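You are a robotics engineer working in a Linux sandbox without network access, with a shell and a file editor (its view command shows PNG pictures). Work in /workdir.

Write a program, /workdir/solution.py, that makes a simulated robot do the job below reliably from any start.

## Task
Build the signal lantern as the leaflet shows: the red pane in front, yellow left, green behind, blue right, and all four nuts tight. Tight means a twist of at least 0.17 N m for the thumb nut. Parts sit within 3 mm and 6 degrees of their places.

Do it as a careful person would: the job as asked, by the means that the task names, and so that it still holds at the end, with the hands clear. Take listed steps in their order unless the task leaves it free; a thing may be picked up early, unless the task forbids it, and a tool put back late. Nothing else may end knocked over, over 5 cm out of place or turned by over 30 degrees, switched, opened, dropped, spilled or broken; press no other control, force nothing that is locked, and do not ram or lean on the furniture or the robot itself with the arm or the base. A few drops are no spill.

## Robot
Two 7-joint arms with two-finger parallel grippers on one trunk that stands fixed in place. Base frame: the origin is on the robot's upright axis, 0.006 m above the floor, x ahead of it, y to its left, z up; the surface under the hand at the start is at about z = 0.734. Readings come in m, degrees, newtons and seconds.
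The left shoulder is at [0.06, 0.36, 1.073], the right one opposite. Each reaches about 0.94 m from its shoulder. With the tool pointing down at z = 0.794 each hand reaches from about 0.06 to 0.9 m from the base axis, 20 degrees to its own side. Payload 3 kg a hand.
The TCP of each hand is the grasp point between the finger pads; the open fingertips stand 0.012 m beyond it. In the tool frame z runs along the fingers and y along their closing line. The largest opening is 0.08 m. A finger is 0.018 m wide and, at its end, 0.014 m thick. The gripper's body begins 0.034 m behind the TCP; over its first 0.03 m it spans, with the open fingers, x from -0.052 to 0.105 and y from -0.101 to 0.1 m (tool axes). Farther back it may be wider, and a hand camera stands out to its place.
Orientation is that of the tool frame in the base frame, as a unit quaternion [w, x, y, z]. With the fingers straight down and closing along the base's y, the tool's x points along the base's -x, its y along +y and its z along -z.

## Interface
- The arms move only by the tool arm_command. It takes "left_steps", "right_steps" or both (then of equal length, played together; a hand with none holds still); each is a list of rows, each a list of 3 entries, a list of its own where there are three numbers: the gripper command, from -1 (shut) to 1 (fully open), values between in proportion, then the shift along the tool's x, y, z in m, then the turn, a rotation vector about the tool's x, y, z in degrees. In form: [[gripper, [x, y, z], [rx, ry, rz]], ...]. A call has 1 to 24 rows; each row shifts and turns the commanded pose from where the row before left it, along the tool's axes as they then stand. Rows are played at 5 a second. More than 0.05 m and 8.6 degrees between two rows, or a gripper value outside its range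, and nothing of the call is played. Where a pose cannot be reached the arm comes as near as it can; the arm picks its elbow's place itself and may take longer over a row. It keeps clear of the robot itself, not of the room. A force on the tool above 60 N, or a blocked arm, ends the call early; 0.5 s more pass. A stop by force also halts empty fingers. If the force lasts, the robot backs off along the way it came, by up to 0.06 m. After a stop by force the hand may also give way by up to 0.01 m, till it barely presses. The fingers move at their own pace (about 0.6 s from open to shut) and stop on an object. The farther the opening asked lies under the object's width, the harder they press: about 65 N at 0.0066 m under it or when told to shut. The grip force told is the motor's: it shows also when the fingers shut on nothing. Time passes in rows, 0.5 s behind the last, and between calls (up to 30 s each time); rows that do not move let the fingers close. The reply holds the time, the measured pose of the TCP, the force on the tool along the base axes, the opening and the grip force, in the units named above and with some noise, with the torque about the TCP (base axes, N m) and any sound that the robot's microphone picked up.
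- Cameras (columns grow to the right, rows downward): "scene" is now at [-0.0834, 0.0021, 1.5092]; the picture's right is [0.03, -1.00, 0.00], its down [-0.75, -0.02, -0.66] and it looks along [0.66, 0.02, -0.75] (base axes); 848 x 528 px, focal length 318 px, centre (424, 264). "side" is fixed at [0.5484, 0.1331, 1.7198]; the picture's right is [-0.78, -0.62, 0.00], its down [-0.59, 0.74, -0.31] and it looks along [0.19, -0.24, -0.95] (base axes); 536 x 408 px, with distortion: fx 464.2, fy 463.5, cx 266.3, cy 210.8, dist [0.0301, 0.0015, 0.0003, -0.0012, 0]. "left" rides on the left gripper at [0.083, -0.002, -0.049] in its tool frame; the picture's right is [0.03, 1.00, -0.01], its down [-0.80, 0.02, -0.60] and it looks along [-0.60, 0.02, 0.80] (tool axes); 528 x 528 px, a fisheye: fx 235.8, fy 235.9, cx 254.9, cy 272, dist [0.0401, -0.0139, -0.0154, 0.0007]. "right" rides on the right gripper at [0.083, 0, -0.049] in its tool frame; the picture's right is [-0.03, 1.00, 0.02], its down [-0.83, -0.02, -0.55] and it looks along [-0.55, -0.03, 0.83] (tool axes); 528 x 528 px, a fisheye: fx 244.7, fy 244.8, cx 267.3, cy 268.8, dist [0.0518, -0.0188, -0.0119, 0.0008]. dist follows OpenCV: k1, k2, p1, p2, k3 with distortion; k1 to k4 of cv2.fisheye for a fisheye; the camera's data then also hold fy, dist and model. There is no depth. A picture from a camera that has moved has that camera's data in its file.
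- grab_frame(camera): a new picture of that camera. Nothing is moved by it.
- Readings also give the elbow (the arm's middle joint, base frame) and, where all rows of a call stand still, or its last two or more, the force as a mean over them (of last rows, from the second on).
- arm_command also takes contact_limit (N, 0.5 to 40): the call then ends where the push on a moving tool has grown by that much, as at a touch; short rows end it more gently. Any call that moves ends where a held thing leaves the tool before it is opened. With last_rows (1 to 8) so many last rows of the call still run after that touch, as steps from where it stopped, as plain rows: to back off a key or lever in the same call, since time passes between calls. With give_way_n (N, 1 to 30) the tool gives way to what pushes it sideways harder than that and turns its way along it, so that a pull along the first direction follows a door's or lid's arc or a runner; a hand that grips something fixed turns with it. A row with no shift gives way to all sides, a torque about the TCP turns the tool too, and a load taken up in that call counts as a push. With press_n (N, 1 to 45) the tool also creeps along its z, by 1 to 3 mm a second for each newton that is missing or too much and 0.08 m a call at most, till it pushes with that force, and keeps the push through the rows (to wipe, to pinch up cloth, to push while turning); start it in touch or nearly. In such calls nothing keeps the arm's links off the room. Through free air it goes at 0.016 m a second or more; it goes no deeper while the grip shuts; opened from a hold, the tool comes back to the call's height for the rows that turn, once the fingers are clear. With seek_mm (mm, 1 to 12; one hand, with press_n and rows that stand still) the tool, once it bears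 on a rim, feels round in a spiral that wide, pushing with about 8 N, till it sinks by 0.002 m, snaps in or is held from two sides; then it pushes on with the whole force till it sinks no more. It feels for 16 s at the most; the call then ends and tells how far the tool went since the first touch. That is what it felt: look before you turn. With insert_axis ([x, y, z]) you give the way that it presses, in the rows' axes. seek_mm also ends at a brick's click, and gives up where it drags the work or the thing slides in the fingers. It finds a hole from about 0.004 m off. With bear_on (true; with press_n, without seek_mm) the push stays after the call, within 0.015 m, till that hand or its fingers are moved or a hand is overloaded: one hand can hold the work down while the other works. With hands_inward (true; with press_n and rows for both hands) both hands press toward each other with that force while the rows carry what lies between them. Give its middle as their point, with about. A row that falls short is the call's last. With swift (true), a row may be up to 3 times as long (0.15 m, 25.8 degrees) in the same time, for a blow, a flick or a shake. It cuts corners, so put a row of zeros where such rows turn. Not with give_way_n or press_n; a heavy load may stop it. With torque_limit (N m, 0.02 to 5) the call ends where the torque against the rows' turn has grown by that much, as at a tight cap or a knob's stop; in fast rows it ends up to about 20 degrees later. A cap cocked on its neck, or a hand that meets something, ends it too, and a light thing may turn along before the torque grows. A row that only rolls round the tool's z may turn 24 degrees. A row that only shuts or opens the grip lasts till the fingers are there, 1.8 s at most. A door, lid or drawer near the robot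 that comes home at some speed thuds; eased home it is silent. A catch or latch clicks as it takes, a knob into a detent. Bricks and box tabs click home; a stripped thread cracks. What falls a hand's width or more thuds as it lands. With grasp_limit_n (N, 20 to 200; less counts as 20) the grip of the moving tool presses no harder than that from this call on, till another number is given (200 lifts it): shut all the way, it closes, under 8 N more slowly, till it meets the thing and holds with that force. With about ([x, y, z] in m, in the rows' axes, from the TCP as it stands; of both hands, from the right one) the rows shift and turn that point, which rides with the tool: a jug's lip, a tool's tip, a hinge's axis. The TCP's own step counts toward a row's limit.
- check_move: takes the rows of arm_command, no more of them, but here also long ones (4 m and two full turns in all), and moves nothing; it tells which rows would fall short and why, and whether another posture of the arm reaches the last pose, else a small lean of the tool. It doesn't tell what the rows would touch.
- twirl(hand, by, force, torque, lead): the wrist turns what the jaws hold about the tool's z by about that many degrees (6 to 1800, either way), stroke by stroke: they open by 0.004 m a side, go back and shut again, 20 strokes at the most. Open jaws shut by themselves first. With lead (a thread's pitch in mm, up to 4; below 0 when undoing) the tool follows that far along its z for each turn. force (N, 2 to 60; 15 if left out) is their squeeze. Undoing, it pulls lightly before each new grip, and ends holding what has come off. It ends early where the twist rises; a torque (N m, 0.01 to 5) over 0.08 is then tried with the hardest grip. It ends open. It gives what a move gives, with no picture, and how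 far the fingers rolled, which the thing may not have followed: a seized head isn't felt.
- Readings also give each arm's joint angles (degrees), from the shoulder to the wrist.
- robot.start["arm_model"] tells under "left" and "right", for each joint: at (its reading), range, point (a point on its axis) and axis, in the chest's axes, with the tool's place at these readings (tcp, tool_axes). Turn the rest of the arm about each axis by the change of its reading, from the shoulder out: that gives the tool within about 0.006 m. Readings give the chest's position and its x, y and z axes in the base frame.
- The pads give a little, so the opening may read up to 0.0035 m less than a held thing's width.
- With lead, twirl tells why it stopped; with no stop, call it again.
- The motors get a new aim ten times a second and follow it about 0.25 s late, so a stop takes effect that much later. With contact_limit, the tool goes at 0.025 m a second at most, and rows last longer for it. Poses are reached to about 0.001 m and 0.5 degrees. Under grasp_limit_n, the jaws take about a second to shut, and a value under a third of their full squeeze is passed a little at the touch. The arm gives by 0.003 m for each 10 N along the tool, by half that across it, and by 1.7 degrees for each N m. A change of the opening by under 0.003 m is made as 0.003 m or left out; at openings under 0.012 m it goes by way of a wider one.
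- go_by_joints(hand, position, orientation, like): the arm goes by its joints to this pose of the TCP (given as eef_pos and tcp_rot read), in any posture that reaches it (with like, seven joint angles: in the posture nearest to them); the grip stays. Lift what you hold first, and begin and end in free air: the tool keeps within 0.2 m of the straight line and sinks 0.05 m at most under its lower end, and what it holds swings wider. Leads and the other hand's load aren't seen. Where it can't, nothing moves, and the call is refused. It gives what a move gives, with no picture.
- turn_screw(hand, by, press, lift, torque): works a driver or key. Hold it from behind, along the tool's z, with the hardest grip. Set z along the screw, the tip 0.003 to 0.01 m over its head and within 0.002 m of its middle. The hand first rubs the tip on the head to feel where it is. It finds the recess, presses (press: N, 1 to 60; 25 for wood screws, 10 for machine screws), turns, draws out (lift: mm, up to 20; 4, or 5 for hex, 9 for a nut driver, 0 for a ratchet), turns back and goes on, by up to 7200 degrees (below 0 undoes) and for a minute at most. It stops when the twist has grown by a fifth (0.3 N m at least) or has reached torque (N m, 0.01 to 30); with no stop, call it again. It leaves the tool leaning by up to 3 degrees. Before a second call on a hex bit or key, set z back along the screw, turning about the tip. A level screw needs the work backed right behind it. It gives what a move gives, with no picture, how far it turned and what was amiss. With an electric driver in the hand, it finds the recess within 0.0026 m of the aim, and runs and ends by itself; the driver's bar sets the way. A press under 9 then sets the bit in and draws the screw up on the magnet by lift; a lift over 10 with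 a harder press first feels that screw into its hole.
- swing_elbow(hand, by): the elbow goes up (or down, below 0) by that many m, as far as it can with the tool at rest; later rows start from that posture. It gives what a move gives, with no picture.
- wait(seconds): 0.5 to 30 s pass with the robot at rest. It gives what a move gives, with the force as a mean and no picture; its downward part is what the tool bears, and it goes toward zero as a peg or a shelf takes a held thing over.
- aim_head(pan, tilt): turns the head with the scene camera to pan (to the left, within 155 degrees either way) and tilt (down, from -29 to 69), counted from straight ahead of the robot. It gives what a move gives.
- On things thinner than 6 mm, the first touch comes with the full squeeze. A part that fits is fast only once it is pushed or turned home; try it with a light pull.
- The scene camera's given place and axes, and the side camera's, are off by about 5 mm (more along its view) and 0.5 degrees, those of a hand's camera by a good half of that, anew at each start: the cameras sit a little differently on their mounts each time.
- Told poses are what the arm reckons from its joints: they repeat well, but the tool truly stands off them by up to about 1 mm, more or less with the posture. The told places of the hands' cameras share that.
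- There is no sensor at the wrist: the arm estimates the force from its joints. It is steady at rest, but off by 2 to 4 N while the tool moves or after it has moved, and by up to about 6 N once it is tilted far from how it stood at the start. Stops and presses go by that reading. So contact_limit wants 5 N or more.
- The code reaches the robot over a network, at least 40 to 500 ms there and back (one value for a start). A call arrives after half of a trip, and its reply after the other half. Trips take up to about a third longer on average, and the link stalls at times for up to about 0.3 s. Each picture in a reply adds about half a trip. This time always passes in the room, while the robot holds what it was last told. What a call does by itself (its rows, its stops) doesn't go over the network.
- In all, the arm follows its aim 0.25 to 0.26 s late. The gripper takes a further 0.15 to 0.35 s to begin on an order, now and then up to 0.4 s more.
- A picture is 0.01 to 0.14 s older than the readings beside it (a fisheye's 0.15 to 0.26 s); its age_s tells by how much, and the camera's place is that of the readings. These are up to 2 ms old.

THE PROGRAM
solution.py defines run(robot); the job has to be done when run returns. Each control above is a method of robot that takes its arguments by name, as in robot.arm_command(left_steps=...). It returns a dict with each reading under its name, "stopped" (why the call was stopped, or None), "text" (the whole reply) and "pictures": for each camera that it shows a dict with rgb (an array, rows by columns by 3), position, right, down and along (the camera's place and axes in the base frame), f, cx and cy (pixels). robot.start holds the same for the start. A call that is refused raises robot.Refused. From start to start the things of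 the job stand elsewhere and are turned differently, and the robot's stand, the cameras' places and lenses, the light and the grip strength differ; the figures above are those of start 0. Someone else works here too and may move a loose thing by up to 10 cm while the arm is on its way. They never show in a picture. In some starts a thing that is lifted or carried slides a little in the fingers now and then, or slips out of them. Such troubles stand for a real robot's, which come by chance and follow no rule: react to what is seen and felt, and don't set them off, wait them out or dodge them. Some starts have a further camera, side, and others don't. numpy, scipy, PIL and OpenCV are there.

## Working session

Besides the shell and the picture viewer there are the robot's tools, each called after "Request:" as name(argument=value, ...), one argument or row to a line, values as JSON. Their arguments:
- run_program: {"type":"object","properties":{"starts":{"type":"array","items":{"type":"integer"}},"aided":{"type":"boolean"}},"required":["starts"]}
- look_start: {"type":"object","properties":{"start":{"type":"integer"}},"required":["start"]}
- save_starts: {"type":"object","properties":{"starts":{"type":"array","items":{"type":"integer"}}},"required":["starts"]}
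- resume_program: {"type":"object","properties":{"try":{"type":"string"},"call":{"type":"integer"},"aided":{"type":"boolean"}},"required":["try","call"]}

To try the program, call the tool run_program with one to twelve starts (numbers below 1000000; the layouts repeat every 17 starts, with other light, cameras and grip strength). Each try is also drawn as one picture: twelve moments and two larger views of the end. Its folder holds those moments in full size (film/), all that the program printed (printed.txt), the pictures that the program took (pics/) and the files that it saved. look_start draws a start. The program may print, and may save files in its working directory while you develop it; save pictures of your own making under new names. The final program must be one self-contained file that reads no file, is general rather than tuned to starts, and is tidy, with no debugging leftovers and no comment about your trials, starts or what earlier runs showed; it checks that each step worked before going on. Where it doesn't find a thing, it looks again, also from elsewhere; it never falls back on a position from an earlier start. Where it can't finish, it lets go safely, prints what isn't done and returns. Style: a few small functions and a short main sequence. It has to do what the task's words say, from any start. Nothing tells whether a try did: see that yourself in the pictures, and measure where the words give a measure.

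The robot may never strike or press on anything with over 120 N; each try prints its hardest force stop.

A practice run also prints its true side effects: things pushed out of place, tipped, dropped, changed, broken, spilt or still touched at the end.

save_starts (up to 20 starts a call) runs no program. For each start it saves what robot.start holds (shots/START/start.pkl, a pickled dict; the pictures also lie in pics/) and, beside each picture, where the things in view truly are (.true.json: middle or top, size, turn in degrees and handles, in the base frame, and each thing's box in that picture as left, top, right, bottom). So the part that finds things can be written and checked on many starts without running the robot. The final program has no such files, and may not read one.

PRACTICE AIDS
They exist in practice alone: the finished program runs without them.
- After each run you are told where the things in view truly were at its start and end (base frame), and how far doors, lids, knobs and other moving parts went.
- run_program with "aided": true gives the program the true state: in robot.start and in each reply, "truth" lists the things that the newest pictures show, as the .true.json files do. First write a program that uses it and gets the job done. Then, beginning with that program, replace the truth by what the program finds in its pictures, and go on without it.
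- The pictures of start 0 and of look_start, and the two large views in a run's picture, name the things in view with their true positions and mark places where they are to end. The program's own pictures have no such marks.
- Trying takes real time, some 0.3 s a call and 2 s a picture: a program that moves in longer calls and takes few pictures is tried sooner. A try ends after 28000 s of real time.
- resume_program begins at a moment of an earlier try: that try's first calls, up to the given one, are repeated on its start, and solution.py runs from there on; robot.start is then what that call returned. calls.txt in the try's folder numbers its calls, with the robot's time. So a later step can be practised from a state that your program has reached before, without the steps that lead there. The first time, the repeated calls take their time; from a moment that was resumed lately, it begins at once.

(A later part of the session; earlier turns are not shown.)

```bash
cd /workdir && cat src/90_main.py src/50_bench.py src/40_hand.py
```

```text
# ---------------------------------------------------------------- the job

def withdraw(bench):
    """Raises both hands; one that holds no part opens a little first."""
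    for hand in bench.hands:
        hand.jaws(0 if hand.held else hand.opening + 8 * MM)
        rise = bench.level + CRUISE * bench.size - hand.pose.p[2]
        if rise > 0.02:
            hand.aim = hand.pose
            hand.feel(hand.within_reach(hand.pose.raised(rise)), 0.025, 30)
        if not (hand.held and grips_it(hand, hand.held)):
            hand.held, hand.width = None, 0.08


def review_lantern(bench):
    """Checks whether the last part is really in its place, and whether the next has dropped into its own."""
    views = [bench.look_at(hand, bench.base.point(80 * UP), -hand.sign * yaw, 0, 35, 0.25)
             for hand in bench.hands[::-1] for yaw in (30, 120)]
    find_lantern(bench, views)
    if bench.fitted[bench.checked:] and not is_fitted(bench, bench.fitted[-1], views):
        bench.fitted.pop()
    for name in ORDER[len(bench.fitted):][:1]:
        parts = [bench.model(name).at(place) for place in bench.free_places(name)]
        bench.fitted += [part for part in parts if bench.missing(name) > 0 and is_fitted(bench, part, views)][:1]


def look_again(bench, attempt):
    """Checks all that is known against new pictures, and searches for what is missing."""
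    withdraw(bench)
    if bench.rim is not None:
        views = [view for hand in bench.hands for view in bench.overview(hand, attempt)]
        review_lantern(bench)
        seen = [rated(thing, nearest(views, thing.pose.p), bench.things(but=thing)) for thing in bench.loose]
        DBG('again', [(thing.name, round(float(score), 2)) for score, thing in seen].__repr__())
        bench.loose = [thing for score, thing in seen if score > 0.65]
        bench.note_parts(views, bench.floors())


def persist(bench, step, *arguments):
    """Does a step; where it goes wrong, looks again and starts it anew."""
    for attempt in itertools.count():
        try:
            if attempt:
                look_again(bench, attempt - 1)
            return step(*arguments)
        except Trouble as trouble:
            DBG('TROUBLE', trouble)
            if attempt == 9:
                raise
            print(f"Trying again: {trouble}.")


def build_up_to(bench, count):
    """Sees to it that the first count parts of the leaflet are fitted, and that the nuts among them are tight."""
    while len(bench.fitted) < count or bench.slack_nuts():
        if bench.slack_nuts():
            tighten(bench, bench.slack_nuts()[0])
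        else:
            fit_part(bench, ORDER[len(bench.fitted)])


def let_go(bench):
    """Sets down what is still held, and takes the hands away from the work."""
    withdraw(bench)
    for hand in bench.hands:
        if hand.held:
            put_aside(bench, hand)
    for hand in bench.hands:
        bench.stand_by(hand, [hand.shoulder])


def run(robot):
    bench = Bench(robot)
    attempts = itertools.count()
    try:
        persist(bench, lambda: bench.survey(next(attempts)))
        persist(bench, make_room, bench)
        for count in range(1, len(ORDER) + 1):
            persist(bench, build_up_to, bench, count)
        print("The lantern is built and its nuts are tight.")
    except (Trouble, robot.Refused) as trouble:
        print(f"Not done: {trouble}. Still to be fitted: {', '.join(ORDER[len(bench.fitted):]) or 'nothing'}.",
              f"Nuts that are not tight: {ORDER.count('nut') - len(bench.tight)}.")
    try:
        let_go(bench)
    except (Trouble, robot.Refused) as trouble:
        print(f"The hands are not clear: {trouble}.")


# ---------------------------------------------------------------- the bench

class Bench:
    """The two hands and what is known of the things on the table."""

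    def __init__(self, robot):
        self.hands = [Hand(robot, "left"), Hand(robot, "right")]
        self.level, self.size = 0.74, MM  # first guesses; calibrate measures both
        self.base = self.rim = None
        self.loose, self.fixed = [], []
        self.fitted, self.tight = [], []  # parts posed in the base's frame, and the tight nuts among them
        self.checked = 0  # how many of them have been seen in their places

    def lantern(self):
        if self.base is None:
            return []
        return [self.base] + [part.at(self.base.pose @ part.pose) for part in self.fitted]

    def things(self, but=None):
        return [thing for thing in self.lantern() + self.loose + self.fixed if thing is not but]

    def model(self, name, tilt=0, floor=None):
        """Such a thing, turned about its x and resting at the height floor, or else at its usual one."""
        floor = floor or self.level + KINDS[name].floor * self.size
        thing = Thing(name, KINDS[name].shape, Pose(turn((tilt, 0, 0))), self.size)
        return thing.at(thing.pose.moved((floor - thing.bottom()) * UP - thing.middle() * FLAT))

    def free_places(self, name):
        """The places on the base that still lack such a part."""
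        places = [Pose(about_z(yaw), np.array(place) * self.size) for *place, yaw in KINDS[name].places]
        taken = [part.pose.p for part in self.fitted if part.name == name]
        return [place for place in places if all(norm(place.p - p) > 0.02 for p in taken)]

    def goals(self, name):
        return [self.base.pose @ place for place in self.free_places(name)]

    def slack_nuts(self):
        return [part for part in self.fitted if part.name == "nut" and part not in self.tight]

    def missing(self, name):
        """How many of those things should lie about but are not known."""
        known = [thing.name for thing in self.loose + [hand.held for hand in self.hands if hand.held]]
        return (len(self.free_places(name)) if KINDS[name].places else 1) - known.count(name)

    def replace(self, old, *new):
        self.loose = [*new, *(thing for thing in self.loose if thing is not old)]

    def inside(self, points):
        """How far each point lies within the table's rim."""
        return -(points[..., :2] @ self.rim.equations[:, :2].T + self.rim.equations[:, 2]).max(-1)

    def other(self, hand):
        return self.hands[hand is self.hands[0]]

    def stand_by(self, hand, busy=()):
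        """Takes an idle hand to where it watches the lantern, or farther off if a busy place is near."""
        pose = Pose(pointing_down(-hand.sign * 45), (0.45, hand.sign * 0.62, self.level + 0.3))
        if self.base and not hand.held and all(hand.sign * (p[1] - self.base.pose.p[1]) < 0.085 for p in busy):
            pose = Pose(pointing_down(-hand.sign * 80, 35), self.base.pose.p + (-0.05, hand.sign * 0.27, 0.24))
        if norm(hand.pose.p - pose.p) > 0.02 or norm(turn_of(hand.pose.R.T @ pose.R)) > 5:
            hand.travel(pose, self.level + CRUISE * self.size)

    def bring(self, hand, pose):
        """Takes one hand to the pose, with the other out of the way."""
        self.stand_by(self.other(hand), (hand.pose.p, pose.p))
        hand.travel(hand.within_reach(pose), self.level + CRUISE * self.size)

    def look(self, hand):
        view, other = hand.look(), self.other(hand)
        view.screens.append(other.body(other.pose, other.opening))
        view.balance(self.level)
        return view

    def look_at(self, hand, point, yaw, pitch, slant, height):
        """A picture of the point, seen at slant degrees from the vertical, with the TCP at the height."""
        axes = pointing_down(yaw, pitch)
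        camera = axes @ hand.camera
        back = (self.level + height + camera[2] - point[2]) * np.tan(np.radians(slant))
        place = point - about_z(yaw)[:, 0] * back - camera
        self.bring(hand, hand.within_reach(Pose(axes, (*place[:2], self.level + height)), 0.02))
        return self.look(hand)

    def overview(self, hand, attempt=0):
        """Pictures of that hand's half of the table; each attempt takes them from elsewhere."""
        shift, yaw = ((0, 0), (0.13, 40), (-0.1, -25))[attempt % 3]
        return [self.look_at(hand, np.array([x + shift, hand.sign * y, self.level]), -hand.sign * yaw, -12, 0, 0.3)
                for x, y in ((0.61, 0.12), (0.56, 0.31))]

    def find(self, guesses, views, count, others, tile=0.03, least=0.6):
        """Up to count things which the pictures show besides the others; guesses are pairs of model and area."""
        kind, found = KINDS[guesses[0][0].name], []
        ratings = [rated(thing, shown, others) for model, area in guesses
                   for _, thing, shown in search(model, views, others, area, tile)[:4 + 3 * count]]
        for score, thing in sorted(ratings, key=FIRST, reverse=True):
            core = thing.point(kind.core.mean(0))[None]
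            if all(other.distance(core)[0] > 6 * MM * thing.is_plumb() for other in others + found):
                DBG('cand', thing.name, round(score, 2), thing.middle(), round(yaw_of(thing.pose.R)), round(tilt_of(thing.pose.R)), TRUTH(thing), level=2 if len(found) <= count and score > .5 else 9)
                if score > least:
                    found.append(faced(thing, views)[0] if kind.mark else thing)
        return found[:count]

    def find_base(self, views):
        """Each picture is fitted alone, as the table's height and the kit's size are not yet known."""
        fits = [refine(thing, [view], (), (6, 6, 12, 0, 0, 5))
                for view in views for _, thing, _ in search(self.model("base"), [view], (), AREA)[:5]]
        base, score = max(fits, key=LAST, default=(None, 0))
        if score < 0.65:
            raise Trouble("the base is not to be seen")
        return base

    def calibrate(self, first, views):
        """Measures the cameras' seats, the table's height and the kit's size on the base."""
        def unpack(x):
            base = Thing("base", first.shape, first.pose.moved(x[:3] * MM, x[3] * UP), first.size * (1 + x[4]))
            return base, {hand: Pose(turn(x[k + 3:k + 6]), x[k:k + 3] * MM) for hand, k in zip(self.hands, (5, 11))}

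        def sightings(x):
            base, errors = unpack(x)
            return [(view.corrected(errors[hand]), base, ()) for hand in self.hands for view in views[hand]]

        base, x = first, None
        for hand in (None, *self.hands[::-1]):
            for yaw, pitch, slant in ((-30, 12, 40), (45, -22, 12), (90, 12, 40), (150, -5, 28)) if hand else ():
                views[hand].append(self.look_at(hand, base.point(50 * UP), -hand.sign * yaw, pitch, slant, 0.18))
            x, edges = fit(sightings, [8, 8, 15, 5, 0.05] + [2, 2, 3, 0.3, 0.3, 0.3] * 2, (10, 7, 5, 3, 2, 1.5, 1.5), x)
            base, errors = unpack(x)
            self.level, self.size = base.pose.p[2], base.size
        base, lead = faced(base, [view for view, _, _ in sightings(x)])
        DBG('calib', x, base.pose.p * 1000, self.size * 127000, [round(agreement([e]), 2) for e in edges], lead, TRUTH(base))
        if agreement(edges) < 0.68 or lead < 0.2:
            raise Trouble("the pictures of the base do not agree")
        self.base = base
        for hand, error in errors.items():
            hand.camera_error = error

    def note_parts(self, views, floors=()):
        """Searches for the missing things: as they are laid out, and as they may lie on the floors after a fall."""
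        for name, kind in KINDS.items():
            for tilts, least in [(kind.falls, 0.82)] * bool(floors) + [(kind.falls + kind.props, 0.6)]:
                if name != "base" and self.missing(name) > 0:
                    guesses = [(self.model(name), AREA)]
                    guesses += [(self.model(name, tilt, floor), area) for tilt in tilts for floor, area in floors]
                    self.loose += self.find(guesses, views, self.missing(name), self.things(), least=least)

    def floors(self):
        """The height and area of each top on which a fallen part can lie."""
        tops = [thing.point(z * UP) for thing in self.lantern() + self.loose for z in KINDS[thing.name].tops]
        table = np.array([self.rim.min_bound, self.rim.max_bound])
        return [(self.level, table), *((top[2], around(top, 0.11)) for top in tops if top[2] > self.level + 0.01)]

    def survey(self, attempt):
        wide = {hand: self.overview(hand, attempt) for hand in self.hands}
        self.calibrate(self.find_base([views[0] for views in wide.values()]), {hand: wide[hand][:1] for hand in wide})
        views = [view.corrected(hand.camera_error) for hand in wide for view in wide[hand]]
        self.fixed, self.rim = [find_leaflet(views, self.level)], ConvexHull(find_table(views, self.level))
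        self.note_parts(views)


# ---------------------------------------------------------------- the hands

STILL = [0.0, 0.0, 0.0]
CRUISE = 245  # a height of the TCP, in model mm, at which a carried part clears everything


@functools.lru_cache
def gripper_shape(opening, camera=None):
    """The gripper in mm in the tool's frame; with the camera's place also the camera and the wrist."""
    shape = Shape().box(0, 0, 21, 103, -100, -33)
    for side in (-1, 1):
        shape.box(0, side * (opening / 2 + 7), 9.5, 7.5, -9, 12)
        shape.box(0, side * (opening / 2 + 14), 10.5, 7, -20, -5)
        shape.box(0, side * (opening / 2 + 19), 11, 8, -35, -18)
    if camera is not None:
        shape.box(camera[0] + 6, camera[1], 21, 17, camera[2] - 32, camera[2] + 8)
        shape.box(50, 0, 30, 12, -100, -65).box(-36, 0, 16, 22, -90, -42)
        shape.drum(0, 0, 34, -106, -70).drum(0, 0, 60, -170, -106).drum(0, 0, 100, -250, -170)
    return shape


class Hand:
    """One arm with its gripper and camera. held is the part in it, posed in the tool's frame."""

    def __init__(self, robot, side):
        self.robot, self.side = robot, side
        self.sign = 1 if side == "left" else -1
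        self.shoulder = np.add(robot.start["chest position"], robot.start["arm_model"][side]["point"][0])
        self.read(robot.start)
        self.aim, self.width = self.pose, 0.08
        self.camera_error, self.held = Pose(), None
        self.blocked = []  # poses that the tool could not be lowered to
        self.camera = self.pose.inner(robot.start["pictures"][side]["position"])

    def read(self, reply, rested=False):
        w, x, y, z = reply[self.side + "_tcp_rot"]
        self.pose = Pose(Rotation.from_quat([x, y, z, w]).as_matrix(), reply[self.side + "_eef_pos"])
        self.twist = reply[self.side + "_ft_torque"][2]
        self.opening, self.joints = reply[self.side + "_opening"], reply[self.side + "_joint angles"]
        self.stopped = "out of reach" if "out of reach" in reply.get("text", "") else reply.get("stopped")
        self.rested = rested

    def look(self):
        if not self.rested:
            self.read(self.robot.wait(seconds=0.5), rested=True)
        view = View(self.robot.grab_frame(camera=self.side)["pictures"][self.side])
        view.screens.append(Thing("hand", gripper_shape(self.opening / MM), self.pose))
        return view.corrected(self.camera_error)

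    def body(self, pose, opening):
        return Thing("hand", gripper_shape(opening / MM, tuple(self.camera / MM)), pose)

    def load(self):
        """The held part where it now is."""
        return self.held.at(self.pose @ self.held.pose)

    def bearing(self, point):
        return np.degrees(np.arctan2(*(point - self.shoulder)[1::-1]))

    def heading(self, pose):
        """The tool's yaw, counted so that it lies nearest to the middle of the last joint's range."""
        middle, R = self.bearing(pose.p) - self.sign * 45, pose.R
        offset = wrap(np.degrees(np.arctan2(-R[0, 1] - R[1, 0], R[1, 1] - R[0, 0])) - middle)
        return middle + offset, offset

    def wrist(self, pose):
        """Points along the wrist joint, which lies off the tool's axis, toward the shoulder; its middle first."""
        along = pose.R[:, 2]
        axis = unit(np.cross(along, unit((pose.p - 0.207 * along - self.shoulder) * FLAT) + 0.1 * UP))
        return pose.p - 0.207 * along + 0.088 * np.cross(along, axis) + np.outer((0, -0.06, 0.06), axis)

    def spare(self, pose):
        """How much farther the arm could stretch at that pose."""
        wrist = pose.p - 0.207 * pose.R[:, 2] - self.shoulder
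        along = wrist @ pose.R[:, 2]
        return 0.719 - np.hypot(norm(wrist - along * pose.R[:, 2]) - 0.088, along)

    def reaches(self, pose, spare=0.005):
        return self.spare(pose) > spare and abs(self.heading(pose)[1]) < 140

    def within_reach(self, pose, spare=0.005):
        """The pose, drawn toward the shoulder as far as needed."""
        while self.spare(pose) < spare:
            pose = pose.moved(0.002 * unit((self.shoulder - pose.p) * (1, 1, 0.05)))
        return pose

    def rows_to(self, target, speed, pace=8.4):
        """Rows along a straight line, turning the way round that the last joint allows."""
        start = self.aim
        yaw = self.heading(target)[0] - self.heading(start)[0]
        rest = turn_of((about_z(yaw) @ start.R).T @ target.R)
        count = int(max(norm(target.p - start.p) / (speed / 5), (abs(yaw) + norm(rest)) / pace)) + 1
        spare = min(self.spare(start), self.spare(target), 0.02) - 0.5 * MM
        rows = []
        for part in np.arange(1, count + 1) / count:
            pose = Pose(about_z(yaw * part) @ start.R @ turn(rest * part), start.p + part * (target.p - start.p))
            pose = self.within_reach(pose, spare)
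            step = self.aim.inverse() @ pose
            rows.append([self.width / 0.04 - 1, step.p.tolist(), turn_of(step.R).tolist()])
            self.aim = pose
        return rows

    def gets_to(self, pose):
        """Asks the robot whether the arm can come down to a pose in which the tool leans far."""
        if pose.R[2, 2] < -0.87:
            return True
        trial, behind = copy.copy(self), pose @ Pose(None, -0.06 * UP)
        rows = [row for stop in (self.within_reach(behind.raised(0.15)), behind, pose)
                for row in trial.rows_to(stop, 0.5, 22)]
        return "fall short" not in self.robot.check_move(**{self.side + "_steps": rows})["text"]

    def rolls(self, degrees, step):
        """Rows that only turn the tool about its z."""
        count = int(abs(degrees) / step - 1e-6) + 1
        self.aim = self.aim @ Pose(about_z(degrees))
        return [[self.width / 0.04 - 1, STILL, [0.0, 0.0, float(degrees / count)]]] * count

    def play(self, rows, **options):
        """Plays the rows and tells whether all of them ran."""
        for first in range(0, len(rows), 24):
            self.read(self.robot.arm_command(**{self.side + "_steps": rows[first:first + 24]}, **options))
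            if self.stopped:
                self.aim = self.pose
                return False
        return True

    def pause(self, count=2):
        return [[self.width / 0.04 - 1, STILL, STILL]] * count

    def go(self, *targets, speed=0.22):
        """Moves through free air."""
        if norm(self.aim.p - self.pose.p) > 2 * MM or norm(turn_of(self.aim.R.T @ self.pose.R)) > 1:
            self.aim = self.pose
        rows = [row for target in targets for row in self.rows_to(target, speed)]
        if not self.play(rows + self.pause(1)):
            raise Trouble(f"the {self.side} hand was stopped: {self.stopped}")

    def feel(self, target, speed, limit=7):
        """Moves until the push grows by limit; tells whether it got all the way."""
        return self.play(self.rows_to(target, speed), contact_limit=limit)

    def unwind(self):
        """Comes to the same pose again with the elbow on top; it creeps round till the forearm meets the work."""
        like = [-self.sign * self.bearing(self.wrist(self.aim)[0]), 0, 0, self.joints[3], 0, self.joints[5],
                self.sign * self.heading(self.aim)[1] - 45]
        quaternion = np.roll(Rotation.from_matrix(self.aim.R).as_quat(), 1)
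        DBG('unwind', self.side, self.joints, self.aim.p)
        with contextlib.suppress(self.robot.Refused):
            self.read(self.robot.go_by_joints(hand=self.side, position=self.aim.p.tolist(),
                                              orientation=quaternion.tolist(), like=list(map(float, like))))
        DBG('     ->', self.joints)

    def travel(self, target, height):
        """Up to the height, across, and down to the target."""
        ends = [self.within_reach(pose.raised(max(height - pose.p[2], 0))) for pose in (self.aim, target)]
        if self.held:
            return self.go(*ends, target, speed=0.13)
        self.go(*ends)
        if abs(self.joints[2]) > 25 and tilt_of(target.R) > 150:
            self.unwind()
        self.go(target)

    def settle(self, target, within=0.25 * MM):
        """Comes to rest close to the target; the joints stick, so each correction takes a new run-up."""
        aim = target
        for _ in range(7):
            self.go(aim.moved((-2.5 * MM, self.sign * 2.5 * MM, 3 * MM)), aim)
            miss, skew = target.p - self.pose.p, turn_of(target.R @ self.pose.R.T)
            if norm(miss[:2]) < within and abs(miss[2]) < 0.8 * MM and norm(skew) < 0.3:
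                break
            aim = aim.moved(0.8 * miss, 0.7 * skew)

    def jaws(self, width, **options):
        self.width = float(np.clip(width, 0, 0.08))
        self.play(self.pause(2), **options)
```

```bash
cd /workdir && cat src/30_parts.py src/10_geometry.py
```

```text
# ---------------------------------------------------------------- the kit, in model mm

DARK, BRASS, WAX, WOOD, STEEL = np.array([(-0.3, -0.5, -0.2), (0.7, 0.3, -1), (1.6, -1, 0), (1, -0.8, -0.2), (0, 0, 0)])
PANES = {  # the side of the base, as x and y, and the tone
    "yellow": (-1, 0, (0.5, 0.5, -1)),
    "green": (0, 1, (-0.6, 1, -0.5)),
    "red": (0, -1, (1, -0.8, -0.2)),
    "blue": (1, 0, (-0.5, -0.5, 1)),
}
ORDER = ["candle", *["post"] * 4, *PANES, "roof", *["nut"] * 4]
TIGHT, PITCH = 0.17, 0.85 * MM  # of a nut: N m, and m for each turn
PLATE, ROD, RACK_FLOOR = 63.5, 48.15, 6.0
PLATE_TOP, RING_TOP, POST_TOP, ROOF_TOP, THREAD_TOP, STUD_TOP = 15.1, 26.1, 116.6, 118.8, 124.0, 128.0


def circle(radius, z, count):
    angle = np.linspace(0, 2 * np.pi, count, endpoint=False)
    return np.column_stack([radius * np.cos(angle), radius * np.sin(angle), z + 0 * angle])


def base_shape():
    """The plate's edges are bevelled; the FRONT label lies toward -y."""
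    shape = Shape(2.5).box(0, 0, PLATE, PLATE, 2.1, 12.9, DARK, (0, 1), 2)
    for i, j in CORNERS:
        shape.box(i * ROD, j * ROD, 3.7, 3.7, PLATE_TOP, 110, STEEL, (2,))
        shape.drum(i * ROD, j * ROD, 3.5, 110, 116).drum(i * ROD, j * ROD, 2.5, 116, STUD_TOP, STEEL, ())
    shape.drum(0, 0, 24.2, PLATE_TOP, 26).spot(24.2, RING_TOP, -DARK).spot(21.4, RING_TOP, DARK)
    for side in (-1, 1):
        shape.border((side * 27, -62, PLATE_TOP), (side * 27, -52.2, PLATE_TOP), (-side, 0, 0), -DARK)
    return shape.border((-27, -52.2, PLATE_TOP), (27, -52.2, PLATE_TOP), (0, -1, 0), -DARK)


def post_shape():
    shape = Shape().box(0, 0, 10.45, 10.45, 0, 101, BRASS)
    for side in (-1, 1):
        shape.border((10.45, side * 2.1, 0), (10.45, side * 2.1, 101), (0, -side, 0), DARK, QUARTERS)
    return shape.border((4.05, -4.05, 101), (4.05, 4.05, 101), (-1, 0, 0), DARK, QUARTERS)


def roof_shape():
    """The loop by which it is carried lies along x."""
    shape = Shape(2.0).box(0, 0, PLATE, PLATE, 0, 2, DARK, (0, 1), 1)
    shape.drum(0, 0, 36, 2, 8).drum(0, 0, 28, 8, 16).drum(0, 0, 20, 16, 41).drum(0, 0, 22.5, 40, 45)
    shape.drum(0, 0, 14, 45, 50).box(0, 0, 12, 2, 50, 72.3)
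    for i, j in CORNERS:
        shape.rims(i * ROD, j * ROD, 3, 0, 2, DARK, wall=-1)
    return shape


def nut_shape():
    shape = Shape(1.0).drum(0, 0, 11.2, 3.9, 13.6, BRASS).drum(0, 0, 6, 0, 3.9)
    return shape.spot(2.7, 14.3, DARK).spot(2.7, 0, DARK)


@dataclasses.dataclass
class Kind:
    """How one sort of thing looks, is held and is fitted."""

    shape: Shape
    tint: str
    core: np.ndarray    # points that show the tint however the thing is turned about z
    repeat: int         # degrees after which its outline is the same; 0 if it is round
    same: int = 0       # degrees after which it suits its place again
    mark: tuple = None  # points and their tint, which tell like outlines apart
    floor: float = 0    # the height at which it stands when loose
    play: int = 0       # degrees by which it can lean there, about its x
    falls: tuple = ()   # the turns about its x in which it can come to rest after a fall
    props: tuple = ()   # the same, where it leans on something
    rock: int = 0       # degrees from which it rocks back to rest
    ends: bool = False  # whether its top differs from its foot
    tops: tuple = ()    # the heights at which fallen parts can lie on it
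    sides: tuple = (0,)  # shifts along its x at which it can be held, and at which its core is repeated
    hold: float = 0     # the height of the TCP over its foot
    width: float = 0    # between the pads
    flat: float = 0     # the same, if it is less along its y than along its x
    slant: int = 0      # how far the tool may be pitched against it for fitting
    places: list = ()   # x, y, z and yaw on the base
    entry: float = 0    # how far over its place it first meets the lantern
    push: float = 7     # newtons with which it is lowered into its place


KINDS = {
    "base": Kind(base_shape(), "dark", circle(40, PLATE_TOP, 8), 90, 360, tops=(PLATE_TOP, STUD_TOP),
                 mark=([(x, -57.5, PLATE_TOP) for x in range(-24, 25, 3)], "white")),
    "roof": Kind(roof_shape(), "dark", circle(48, 2, 8), 90, 180,
                 falls=(0,), props=(10,), tops=(2,), hold=65, width=22, flat=4, slant=24,
                 mark=(circle(10.3, 0, 16)[:9, [0, 2, 1]] + (0, 0, 60.3), "brass"),
                 places=[(0, 0, POST_TOP, 0)], entry=STUD_TOP - POST_TOP),
    **{colour: Kind(Shape().box(0, 0, 40.35, 1.45, 0, 99, np.array(tone), (0, 2), 3), colour,
                    np.outer((70, 80, 90), UP), 180, 180, floor=RACK_FLOOR, play=6, falls=(90,),
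                    props=(12, 27, 42, 57, 75), sides=(0, -18, 18), hold=90, width=3, slant=24,
                    places=[(x * ROD, y * ROD, PLATE_TOP, 90 * x)], entry=POST_TOP - PLATE_TOP)
       for colour, (x, y, tone) in PANES.items()},
    "pane rack": Kind(Shape(3).box(0, 0, 107.7, 46.3, 0, 25, WOOD, (0, 1), 3), "wood", circle(12, 25, 6),
                      180, tops=(25,)),
    "post rack": Kind(Shape(3).box(0, 0, 103.8, 27, 0, 23, WOOD, (0, 1), 3), "wood", circle(20, 23, 8),
                      180, tops=(23,)),
    "post": Kind(post_shape(), "brass", np.vstack([45 * UP, 65 * UP, circle(7, 80, 4), circle(7, 92, 4)]), 90, 90,
                 floor=RACK_FLOOR, falls=(0, 90), props=(15, 35, 55, 75), hold=90, width=21, slant=40,
                 places=[(i * ROD, j * ROD, PLATE_TOP, 0) for i, j in CORNERS], entry=STUD_TOP - PLATE_TOP),
    "candle": Kind(Shape().drum(0, 0, 19.1, 0, 50.4, WAX), "white", circle(10, 50, 4), 0,
                   falls=(0, 90), rock=18, ends=True, hold=43, width=38.2, slant=24,
                   places=[(0, 0, PLATE_TOP, 0)], entry=RING_TOP - PLATE_TOP, push=18),
    "nut": Kind(nut_shape(), "brass", circle(7, 13, 6), 0,
                falls=(0, 90), rock=18, ends=True, hold=15.5, width=22.3, slant=8,
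                places=[(i * ROD, j * ROD, THREAD_TOP, 0) for i, j in CORNERS], entry=STUD_TOP - THREAD_TOP),
}


# ---------------------------------------------------------------- finding things

def grid(low, high, step, z):
    return np.stack(np.meshgrid(np.arange(low[0], high[0], step), np.arange(low[1], high[1], step), [z],
                                indexing="ij"), -1)[:, :, 0]


def around(point, radius):
    return point[:2] + [[-radius], [radius]]


def nearest(views, point):
    return sorted(views, key=lambda view: norm(view.pose.p[:2] - point[:2]))[:3]


def tint_share(views, points, tint, others=()):
    """For each row of points, the part of their sightings that has the tint."""
    seen = [view.shows(points, others) for view in views]
    hits = sum((view.tinted(points, tint) & shown).sum(-1) for view, shown in zip(views, seen))
    return hits / np.maximum(sum(shown.sum(-1) for shown in seen), 0.6 * points.shape[1])


def find_table(views, level):
    """Points, x and y, that cover the table as far as it is seen."""
    points = grid((0.1, -0.9), (1.1, 0.9), 3 * MM, level)
    tinted = np.array([tint_share(views, row[:, None], "table") > 0.55 for row in points])
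    patches = ndimage.label(ndimage.binary_opening(tinted, iterations=3))[0]
    if not patches.any():
        raise Trouble("the table is not to be seen")
    return points[patches == 1 + np.argmax(np.bincount(patches.ravel())[1:]), :2]


def brightening(view, points):
    """From -1 to 1: how clearly the picture gets brighter over each point, from the row before to the row after."""
    red, shown = view.colours(view.pixels(points), view.tones)[..., 0], view.shows(points)
    return np.clip(np.gradient(red, axis=0) / 0.15, -1, 1) * shown


def find_leaflet(views, level):
    """The card that leans behind the parts, by its foot on the table and then by its two sides."""
    points = grid((0.72, -0.55), (1.05, 0.55), 4 * MM, level)
    votes = sum(brightening(view, points) * view.tinted(points - (0.008, 0, 0), "table")
                * view.tinted(points + (0.008, 0, 0), "white") for view in views)
    lines = []
    for R in map(about_z, np.arange(-30, 30, 0.5)):
        counts = np.bincount(np.rint(points @ R[:, 0] / (4 * MM)).astype(int).ravel(), votes.ravel())
        lines.append((counts.max(), Pose(R, R[:, 0] * counts.argmax() * 4 * MM + level * UP)))
    across = np.arange(-800, 800, 4)
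    face = np.stack(np.meshgrid([0], across, np.arange(10, 220, 5), indexing="ij"), -1)[0] * MM
    cards = []
    for lean in range(5, 29):
        pose = max(lines, key=FIRST)[1] @ Pose(turn((0, lean, 0)))
        steps = sum(brightening(view, pose.outer(face)).mean(1) for view in views)
        sides = (steps[:, None] - steps) * (abs(across - across[:, None] - 445) < 70)
        right, left = across[list(np.unravel_index(sides.argmax(), sides.shape))]
        shape = Shape().box(20, (left + right) / 2, 20, (left - right) / 2 + 8, 0, 340)
        cards.append((sides.max(), Thing("leaflet", shape, pose)))
    return max(cards, key=FIRST)[1]


def contrast(views, thing, shifts, others):
    """From 0 to 1 for each shift of the thing: how well its outline stands out in the pictures."""
    total, count = np.zeros(len(shifts)), 0.0
    for view in views:
        outline = Outline(view, thing, others)
        some = np.flatnonzero(outline.tone.any(1))
        if outline.visible < 0.3 or len(some) < 8:
            continue
        some = some[::1 + len(some) // 70]
        pixels = view.pixels(thing.point(outline.local[some]) + shifts[:, None])
        inner, outer = (view.colours(pixels + k * outline.normal[some], view.tones) for k in (1.5, -1.5))
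        change = ((inner - outer) * outline.tone[some]).sum(-1)
        total += outline.visible * np.average(np.clip(change / 0.25, -0.5, 1), axis=1, weights=outline.share[some])
        count += outline.visible
    return total / max(count, 0.6)


def refine(thing, views, others, spread, reaches=(6, 4, 2.5, 1.5, 1.5)):
    """The thing moved in the axes of its berth to where the pictures show it, and how well they bear it out."""
    berth = thing.berth()
    rest = berth.inverse() @ thing.pose

    def moved(x):
        return thing.at(berth @ Pose(turn(x[3:]), x[:3] * MM) @ rest)

    x, edges = fit(lambda x: [(view, moved(x), others) for view in views], np.maximum(spread, 0.01), reaches)
    return moved(x), agreement(edges)


def rated(thing, views, others):
    """A score from 0 to 1 for how much the pictures look like the thing, and the thing refined.

    It keeps its height and tilt, unless it has fallen and is seen to lean on something.
    """
    kind, berth = KINDS[thing.name], thing.berth()
    free = kind.props and not thing.is_plumb()
    spread = (4, 4, 4, 5, 5, 5) if free else (4, 4, 0, kind.play / 3, 0, 5)
    starts = [thing.at(thing.pose @ Pose(turn((lean, 0, 0)))) for lean in {0, -kind.play, kind.play}]
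    seen, borne_out = max((refine(start, views, others, spread) for start in starts), key=LAST)
    core = np.vstack([seen.point(kind.core + (x, 0, 0)) for x in kind.sides])
    tint = tint_share(views, core[None], kind.tint, others)[0]
    score = (contrast(views, seen, np.zeros((1, 3)), others)[0] + 2 * borne_out + tint) / 4
    if free and np.abs(seen.point(kind.shape.frame) - thing.point(kind.shape.frame))[:, 2].max() > 5 * MM:
        return score - 0.05, seen
    moved = seen.pose @ thing.pose.inverse() @ berth
    return score, thing.at(Pose(about_z(yaw_of(moved.R)), moved.p * FLAT + berth.p * UP) @ berth.inverse() @ thing.pose)


def faced(thing, views):
    """The thing turned so that its mark lies where the pictures show it, and by how much that wins."""
    points, tint = KINDS[thing.name].mark
    turned = [thing.at(thing.pose @ Pose(about_z(90 * k))) for k in range(4)]
    shares = tint_share(views, np.array([t.point(points) for t in turned]), tint)
    return turned[np.argmax(shares)], np.diff(np.sort(shares)[[1, 3]])[0]


def search(model, views, others, area, tile=0.03):
    """The likeliest poses of the model, turned about z and shifted into the area, best first."""
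    kind = KINDS[model.name]
    spots, core, yaws = grid(*area, 2.5 * MM, 0), model.point(kind.core), range(0, kind.repeat or 1, 5)
    if not model.is_plumb():
        ring = circle(max(4, *kind.sides) * MM, 0, 6)[:, [0, 2, 1]]
        core, yaws = model.middle() + ring @ model.pose.R.T, range(0, 360, 8)
    hits = sum(view.tinted(spots + point, kind.tint).astype(int) for view in views for point in core[::2])
    spots = spots[hits >= 2]
    if not len(spots):
        return []
    shares = np.concatenate([tint_share(views, some[:, None] + core, kind.tint, others)
                             for some in np.array_split(spots, 1 + len(spots) // 20000)])
    spots = spots[shares >= max(0.3, 0.6 * shares.max())]
    tiles = np.floor(spots[:, :2] / tile) @ (1000, 1)
    found = []
    for number in np.unique(tiles):
        some = spots[tiles == number]
        middle = some.mean(0)
        near = nearest(views, middle)
        things = [model.at(Pose(about_z(yaw), middle) @ model.pose) for yaw in yaws]
        scores = np.array([contrast(near, thing, some - middle, others) for thing in things])
        which, where = np.unravel_index(np.argmax(scores), scores.shape)
        found.append((scores.max(), things[which].at(things[which].pose.moved(some[where] - middle)), near))
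    return sorted(found, key=lambda entry: -entry[0])


"""Builds the signal lantern: candle, four posts, four panes, roof and four thumb nuts.

The hands' cameras find each part by fitting a model of its edges. One hand carries the part while the
other watches; it is lowered by touch and checked afterwards. What has moved or fallen is searched for anew.
"""
import contextlib
import copy
import dataclasses
import functools
import heapq
import itertools
import operator

import cv2
import numpy as np
from scipy import ndimage
from scipy.spatial import ConvexHull
from scipy.spatial.transform import Rotation

MM = 0.001
UP, FLAT = np.array([(0.0, 0.0, 1.0), (1.0, 1.0, 0.0)])
CORNERS = ((1, 1), (-1, 1), (-1, -1), (1, -1))
QUARTERS = (0, 90, 180, 270)
FIRST, LAST = operator.itemgetter(0), operator.itemgetter(-1)
GAMMA = 1.6
AREA = np.array([(0.28, -0.64), (0.96, 0.6)])  # the part of the table that is searched, x and y

# Colours, by the logarithms of green, red / green and blue / green, counted from the table's.
TINTS = {
    "table": lambda g, r, b: (g > -0.6) & (abs(r + 0.02) < 0.14) & (abs(b - 0.02) < 0.17),
    "dark": lambda g, r, b: (g < -0.4) & (b > 0.03) & (r > -0.05) & (r < 0.4),
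    "white": lambda g, r, b: (g > -0.2) & (r > 0.05) & (r < 0.4) & (b > -0.12),
    "brass": lambda g, r, b: (r - b > 0.35) & (b < -0.12) & (r > 0.05) & (r < 0.75),
    "wood": lambda g, r, b: (r > 0.22) & (r < 0.75) & (b < 0.05),
    "red": lambda g, r, b: r > 0.62,
    "yellow": lambda g, r, b: (b < -0.45) & (r > 0.1) & (r < 0.72),
    "green": lambda g, r, b: (r + b < -0.32) & (r < 0.08),
    "blue": lambda g, r, b: (b - r > 0.33) & (b > 0.35),
}


class Trouble(Exception):
    """A step has not worked."""


# ---------------------------------------------------------------- geometry

def turn(vector):
    """Rotation matrix of a rotation vector in degrees."""
    return cv2.Rodrigues(np.radians(np.asarray(vector, float)))[0]


def turn_of(matrix):
    return Rotation.from_matrix(matrix).as_rotvec(degrees=True)


def about_z(degrees):
    return turn([0, 0, degrees])


def yaw_of(matrix):
    return np.degrees(np.arctan2(matrix[1, 0], matrix[0, 0]))


def tilt_of(matrix):
    return np.degrees(np.arccos(np.clip(matrix[2, 2], -1, 1)))


def wrap(degrees, period=360):
    return (degrees + period / 2) % period - period / 2


def norm(v):
    return np.linalg.norm(v, axis=-1)


def unit(v):
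    return v / (norm(v)[..., None] + 1e-12)


def pointing_down(yaw, pitch=0.0, lean=0.0):
    """Tool axes with the fingers down and the hand's camera looking toward yaw."""
    return about_z(yaw) @ turn([lean, 0, 0]) @ turn([0, 180 - pitch, 0])


class Pose:
    """Axes R (as columns) and origin p."""

    def __init__(self, R=None, p=(0, 0, 0)):
        self.R = np.eye(3) if R is None else np.array(R, float)
        self.p = np.array(p, float)

    def __matmul__(self, other):
        return Pose(self.R @ other.R, self.R @ other.p + self.p)

    def inverse(self):
        return Pose(self.R.T, -self.R.T @ self.p)

    def outer(self, points):
        return np.asarray(points, float) @ self.R.T + self.p

    def inner(self, points):
        return (np.asarray(points, float) - self.p) @ self.R

    def moved(self, shift=(0, 0, 0), degrees=(0, 0, 0)):
        """Shifted along, and turned in place about, the outer axes."""
        return Pose(turn(degrees) @ self.R, self.p + shift)

    def raised(self, height):
        return Pose(self.R, self.p + height * UP)
```

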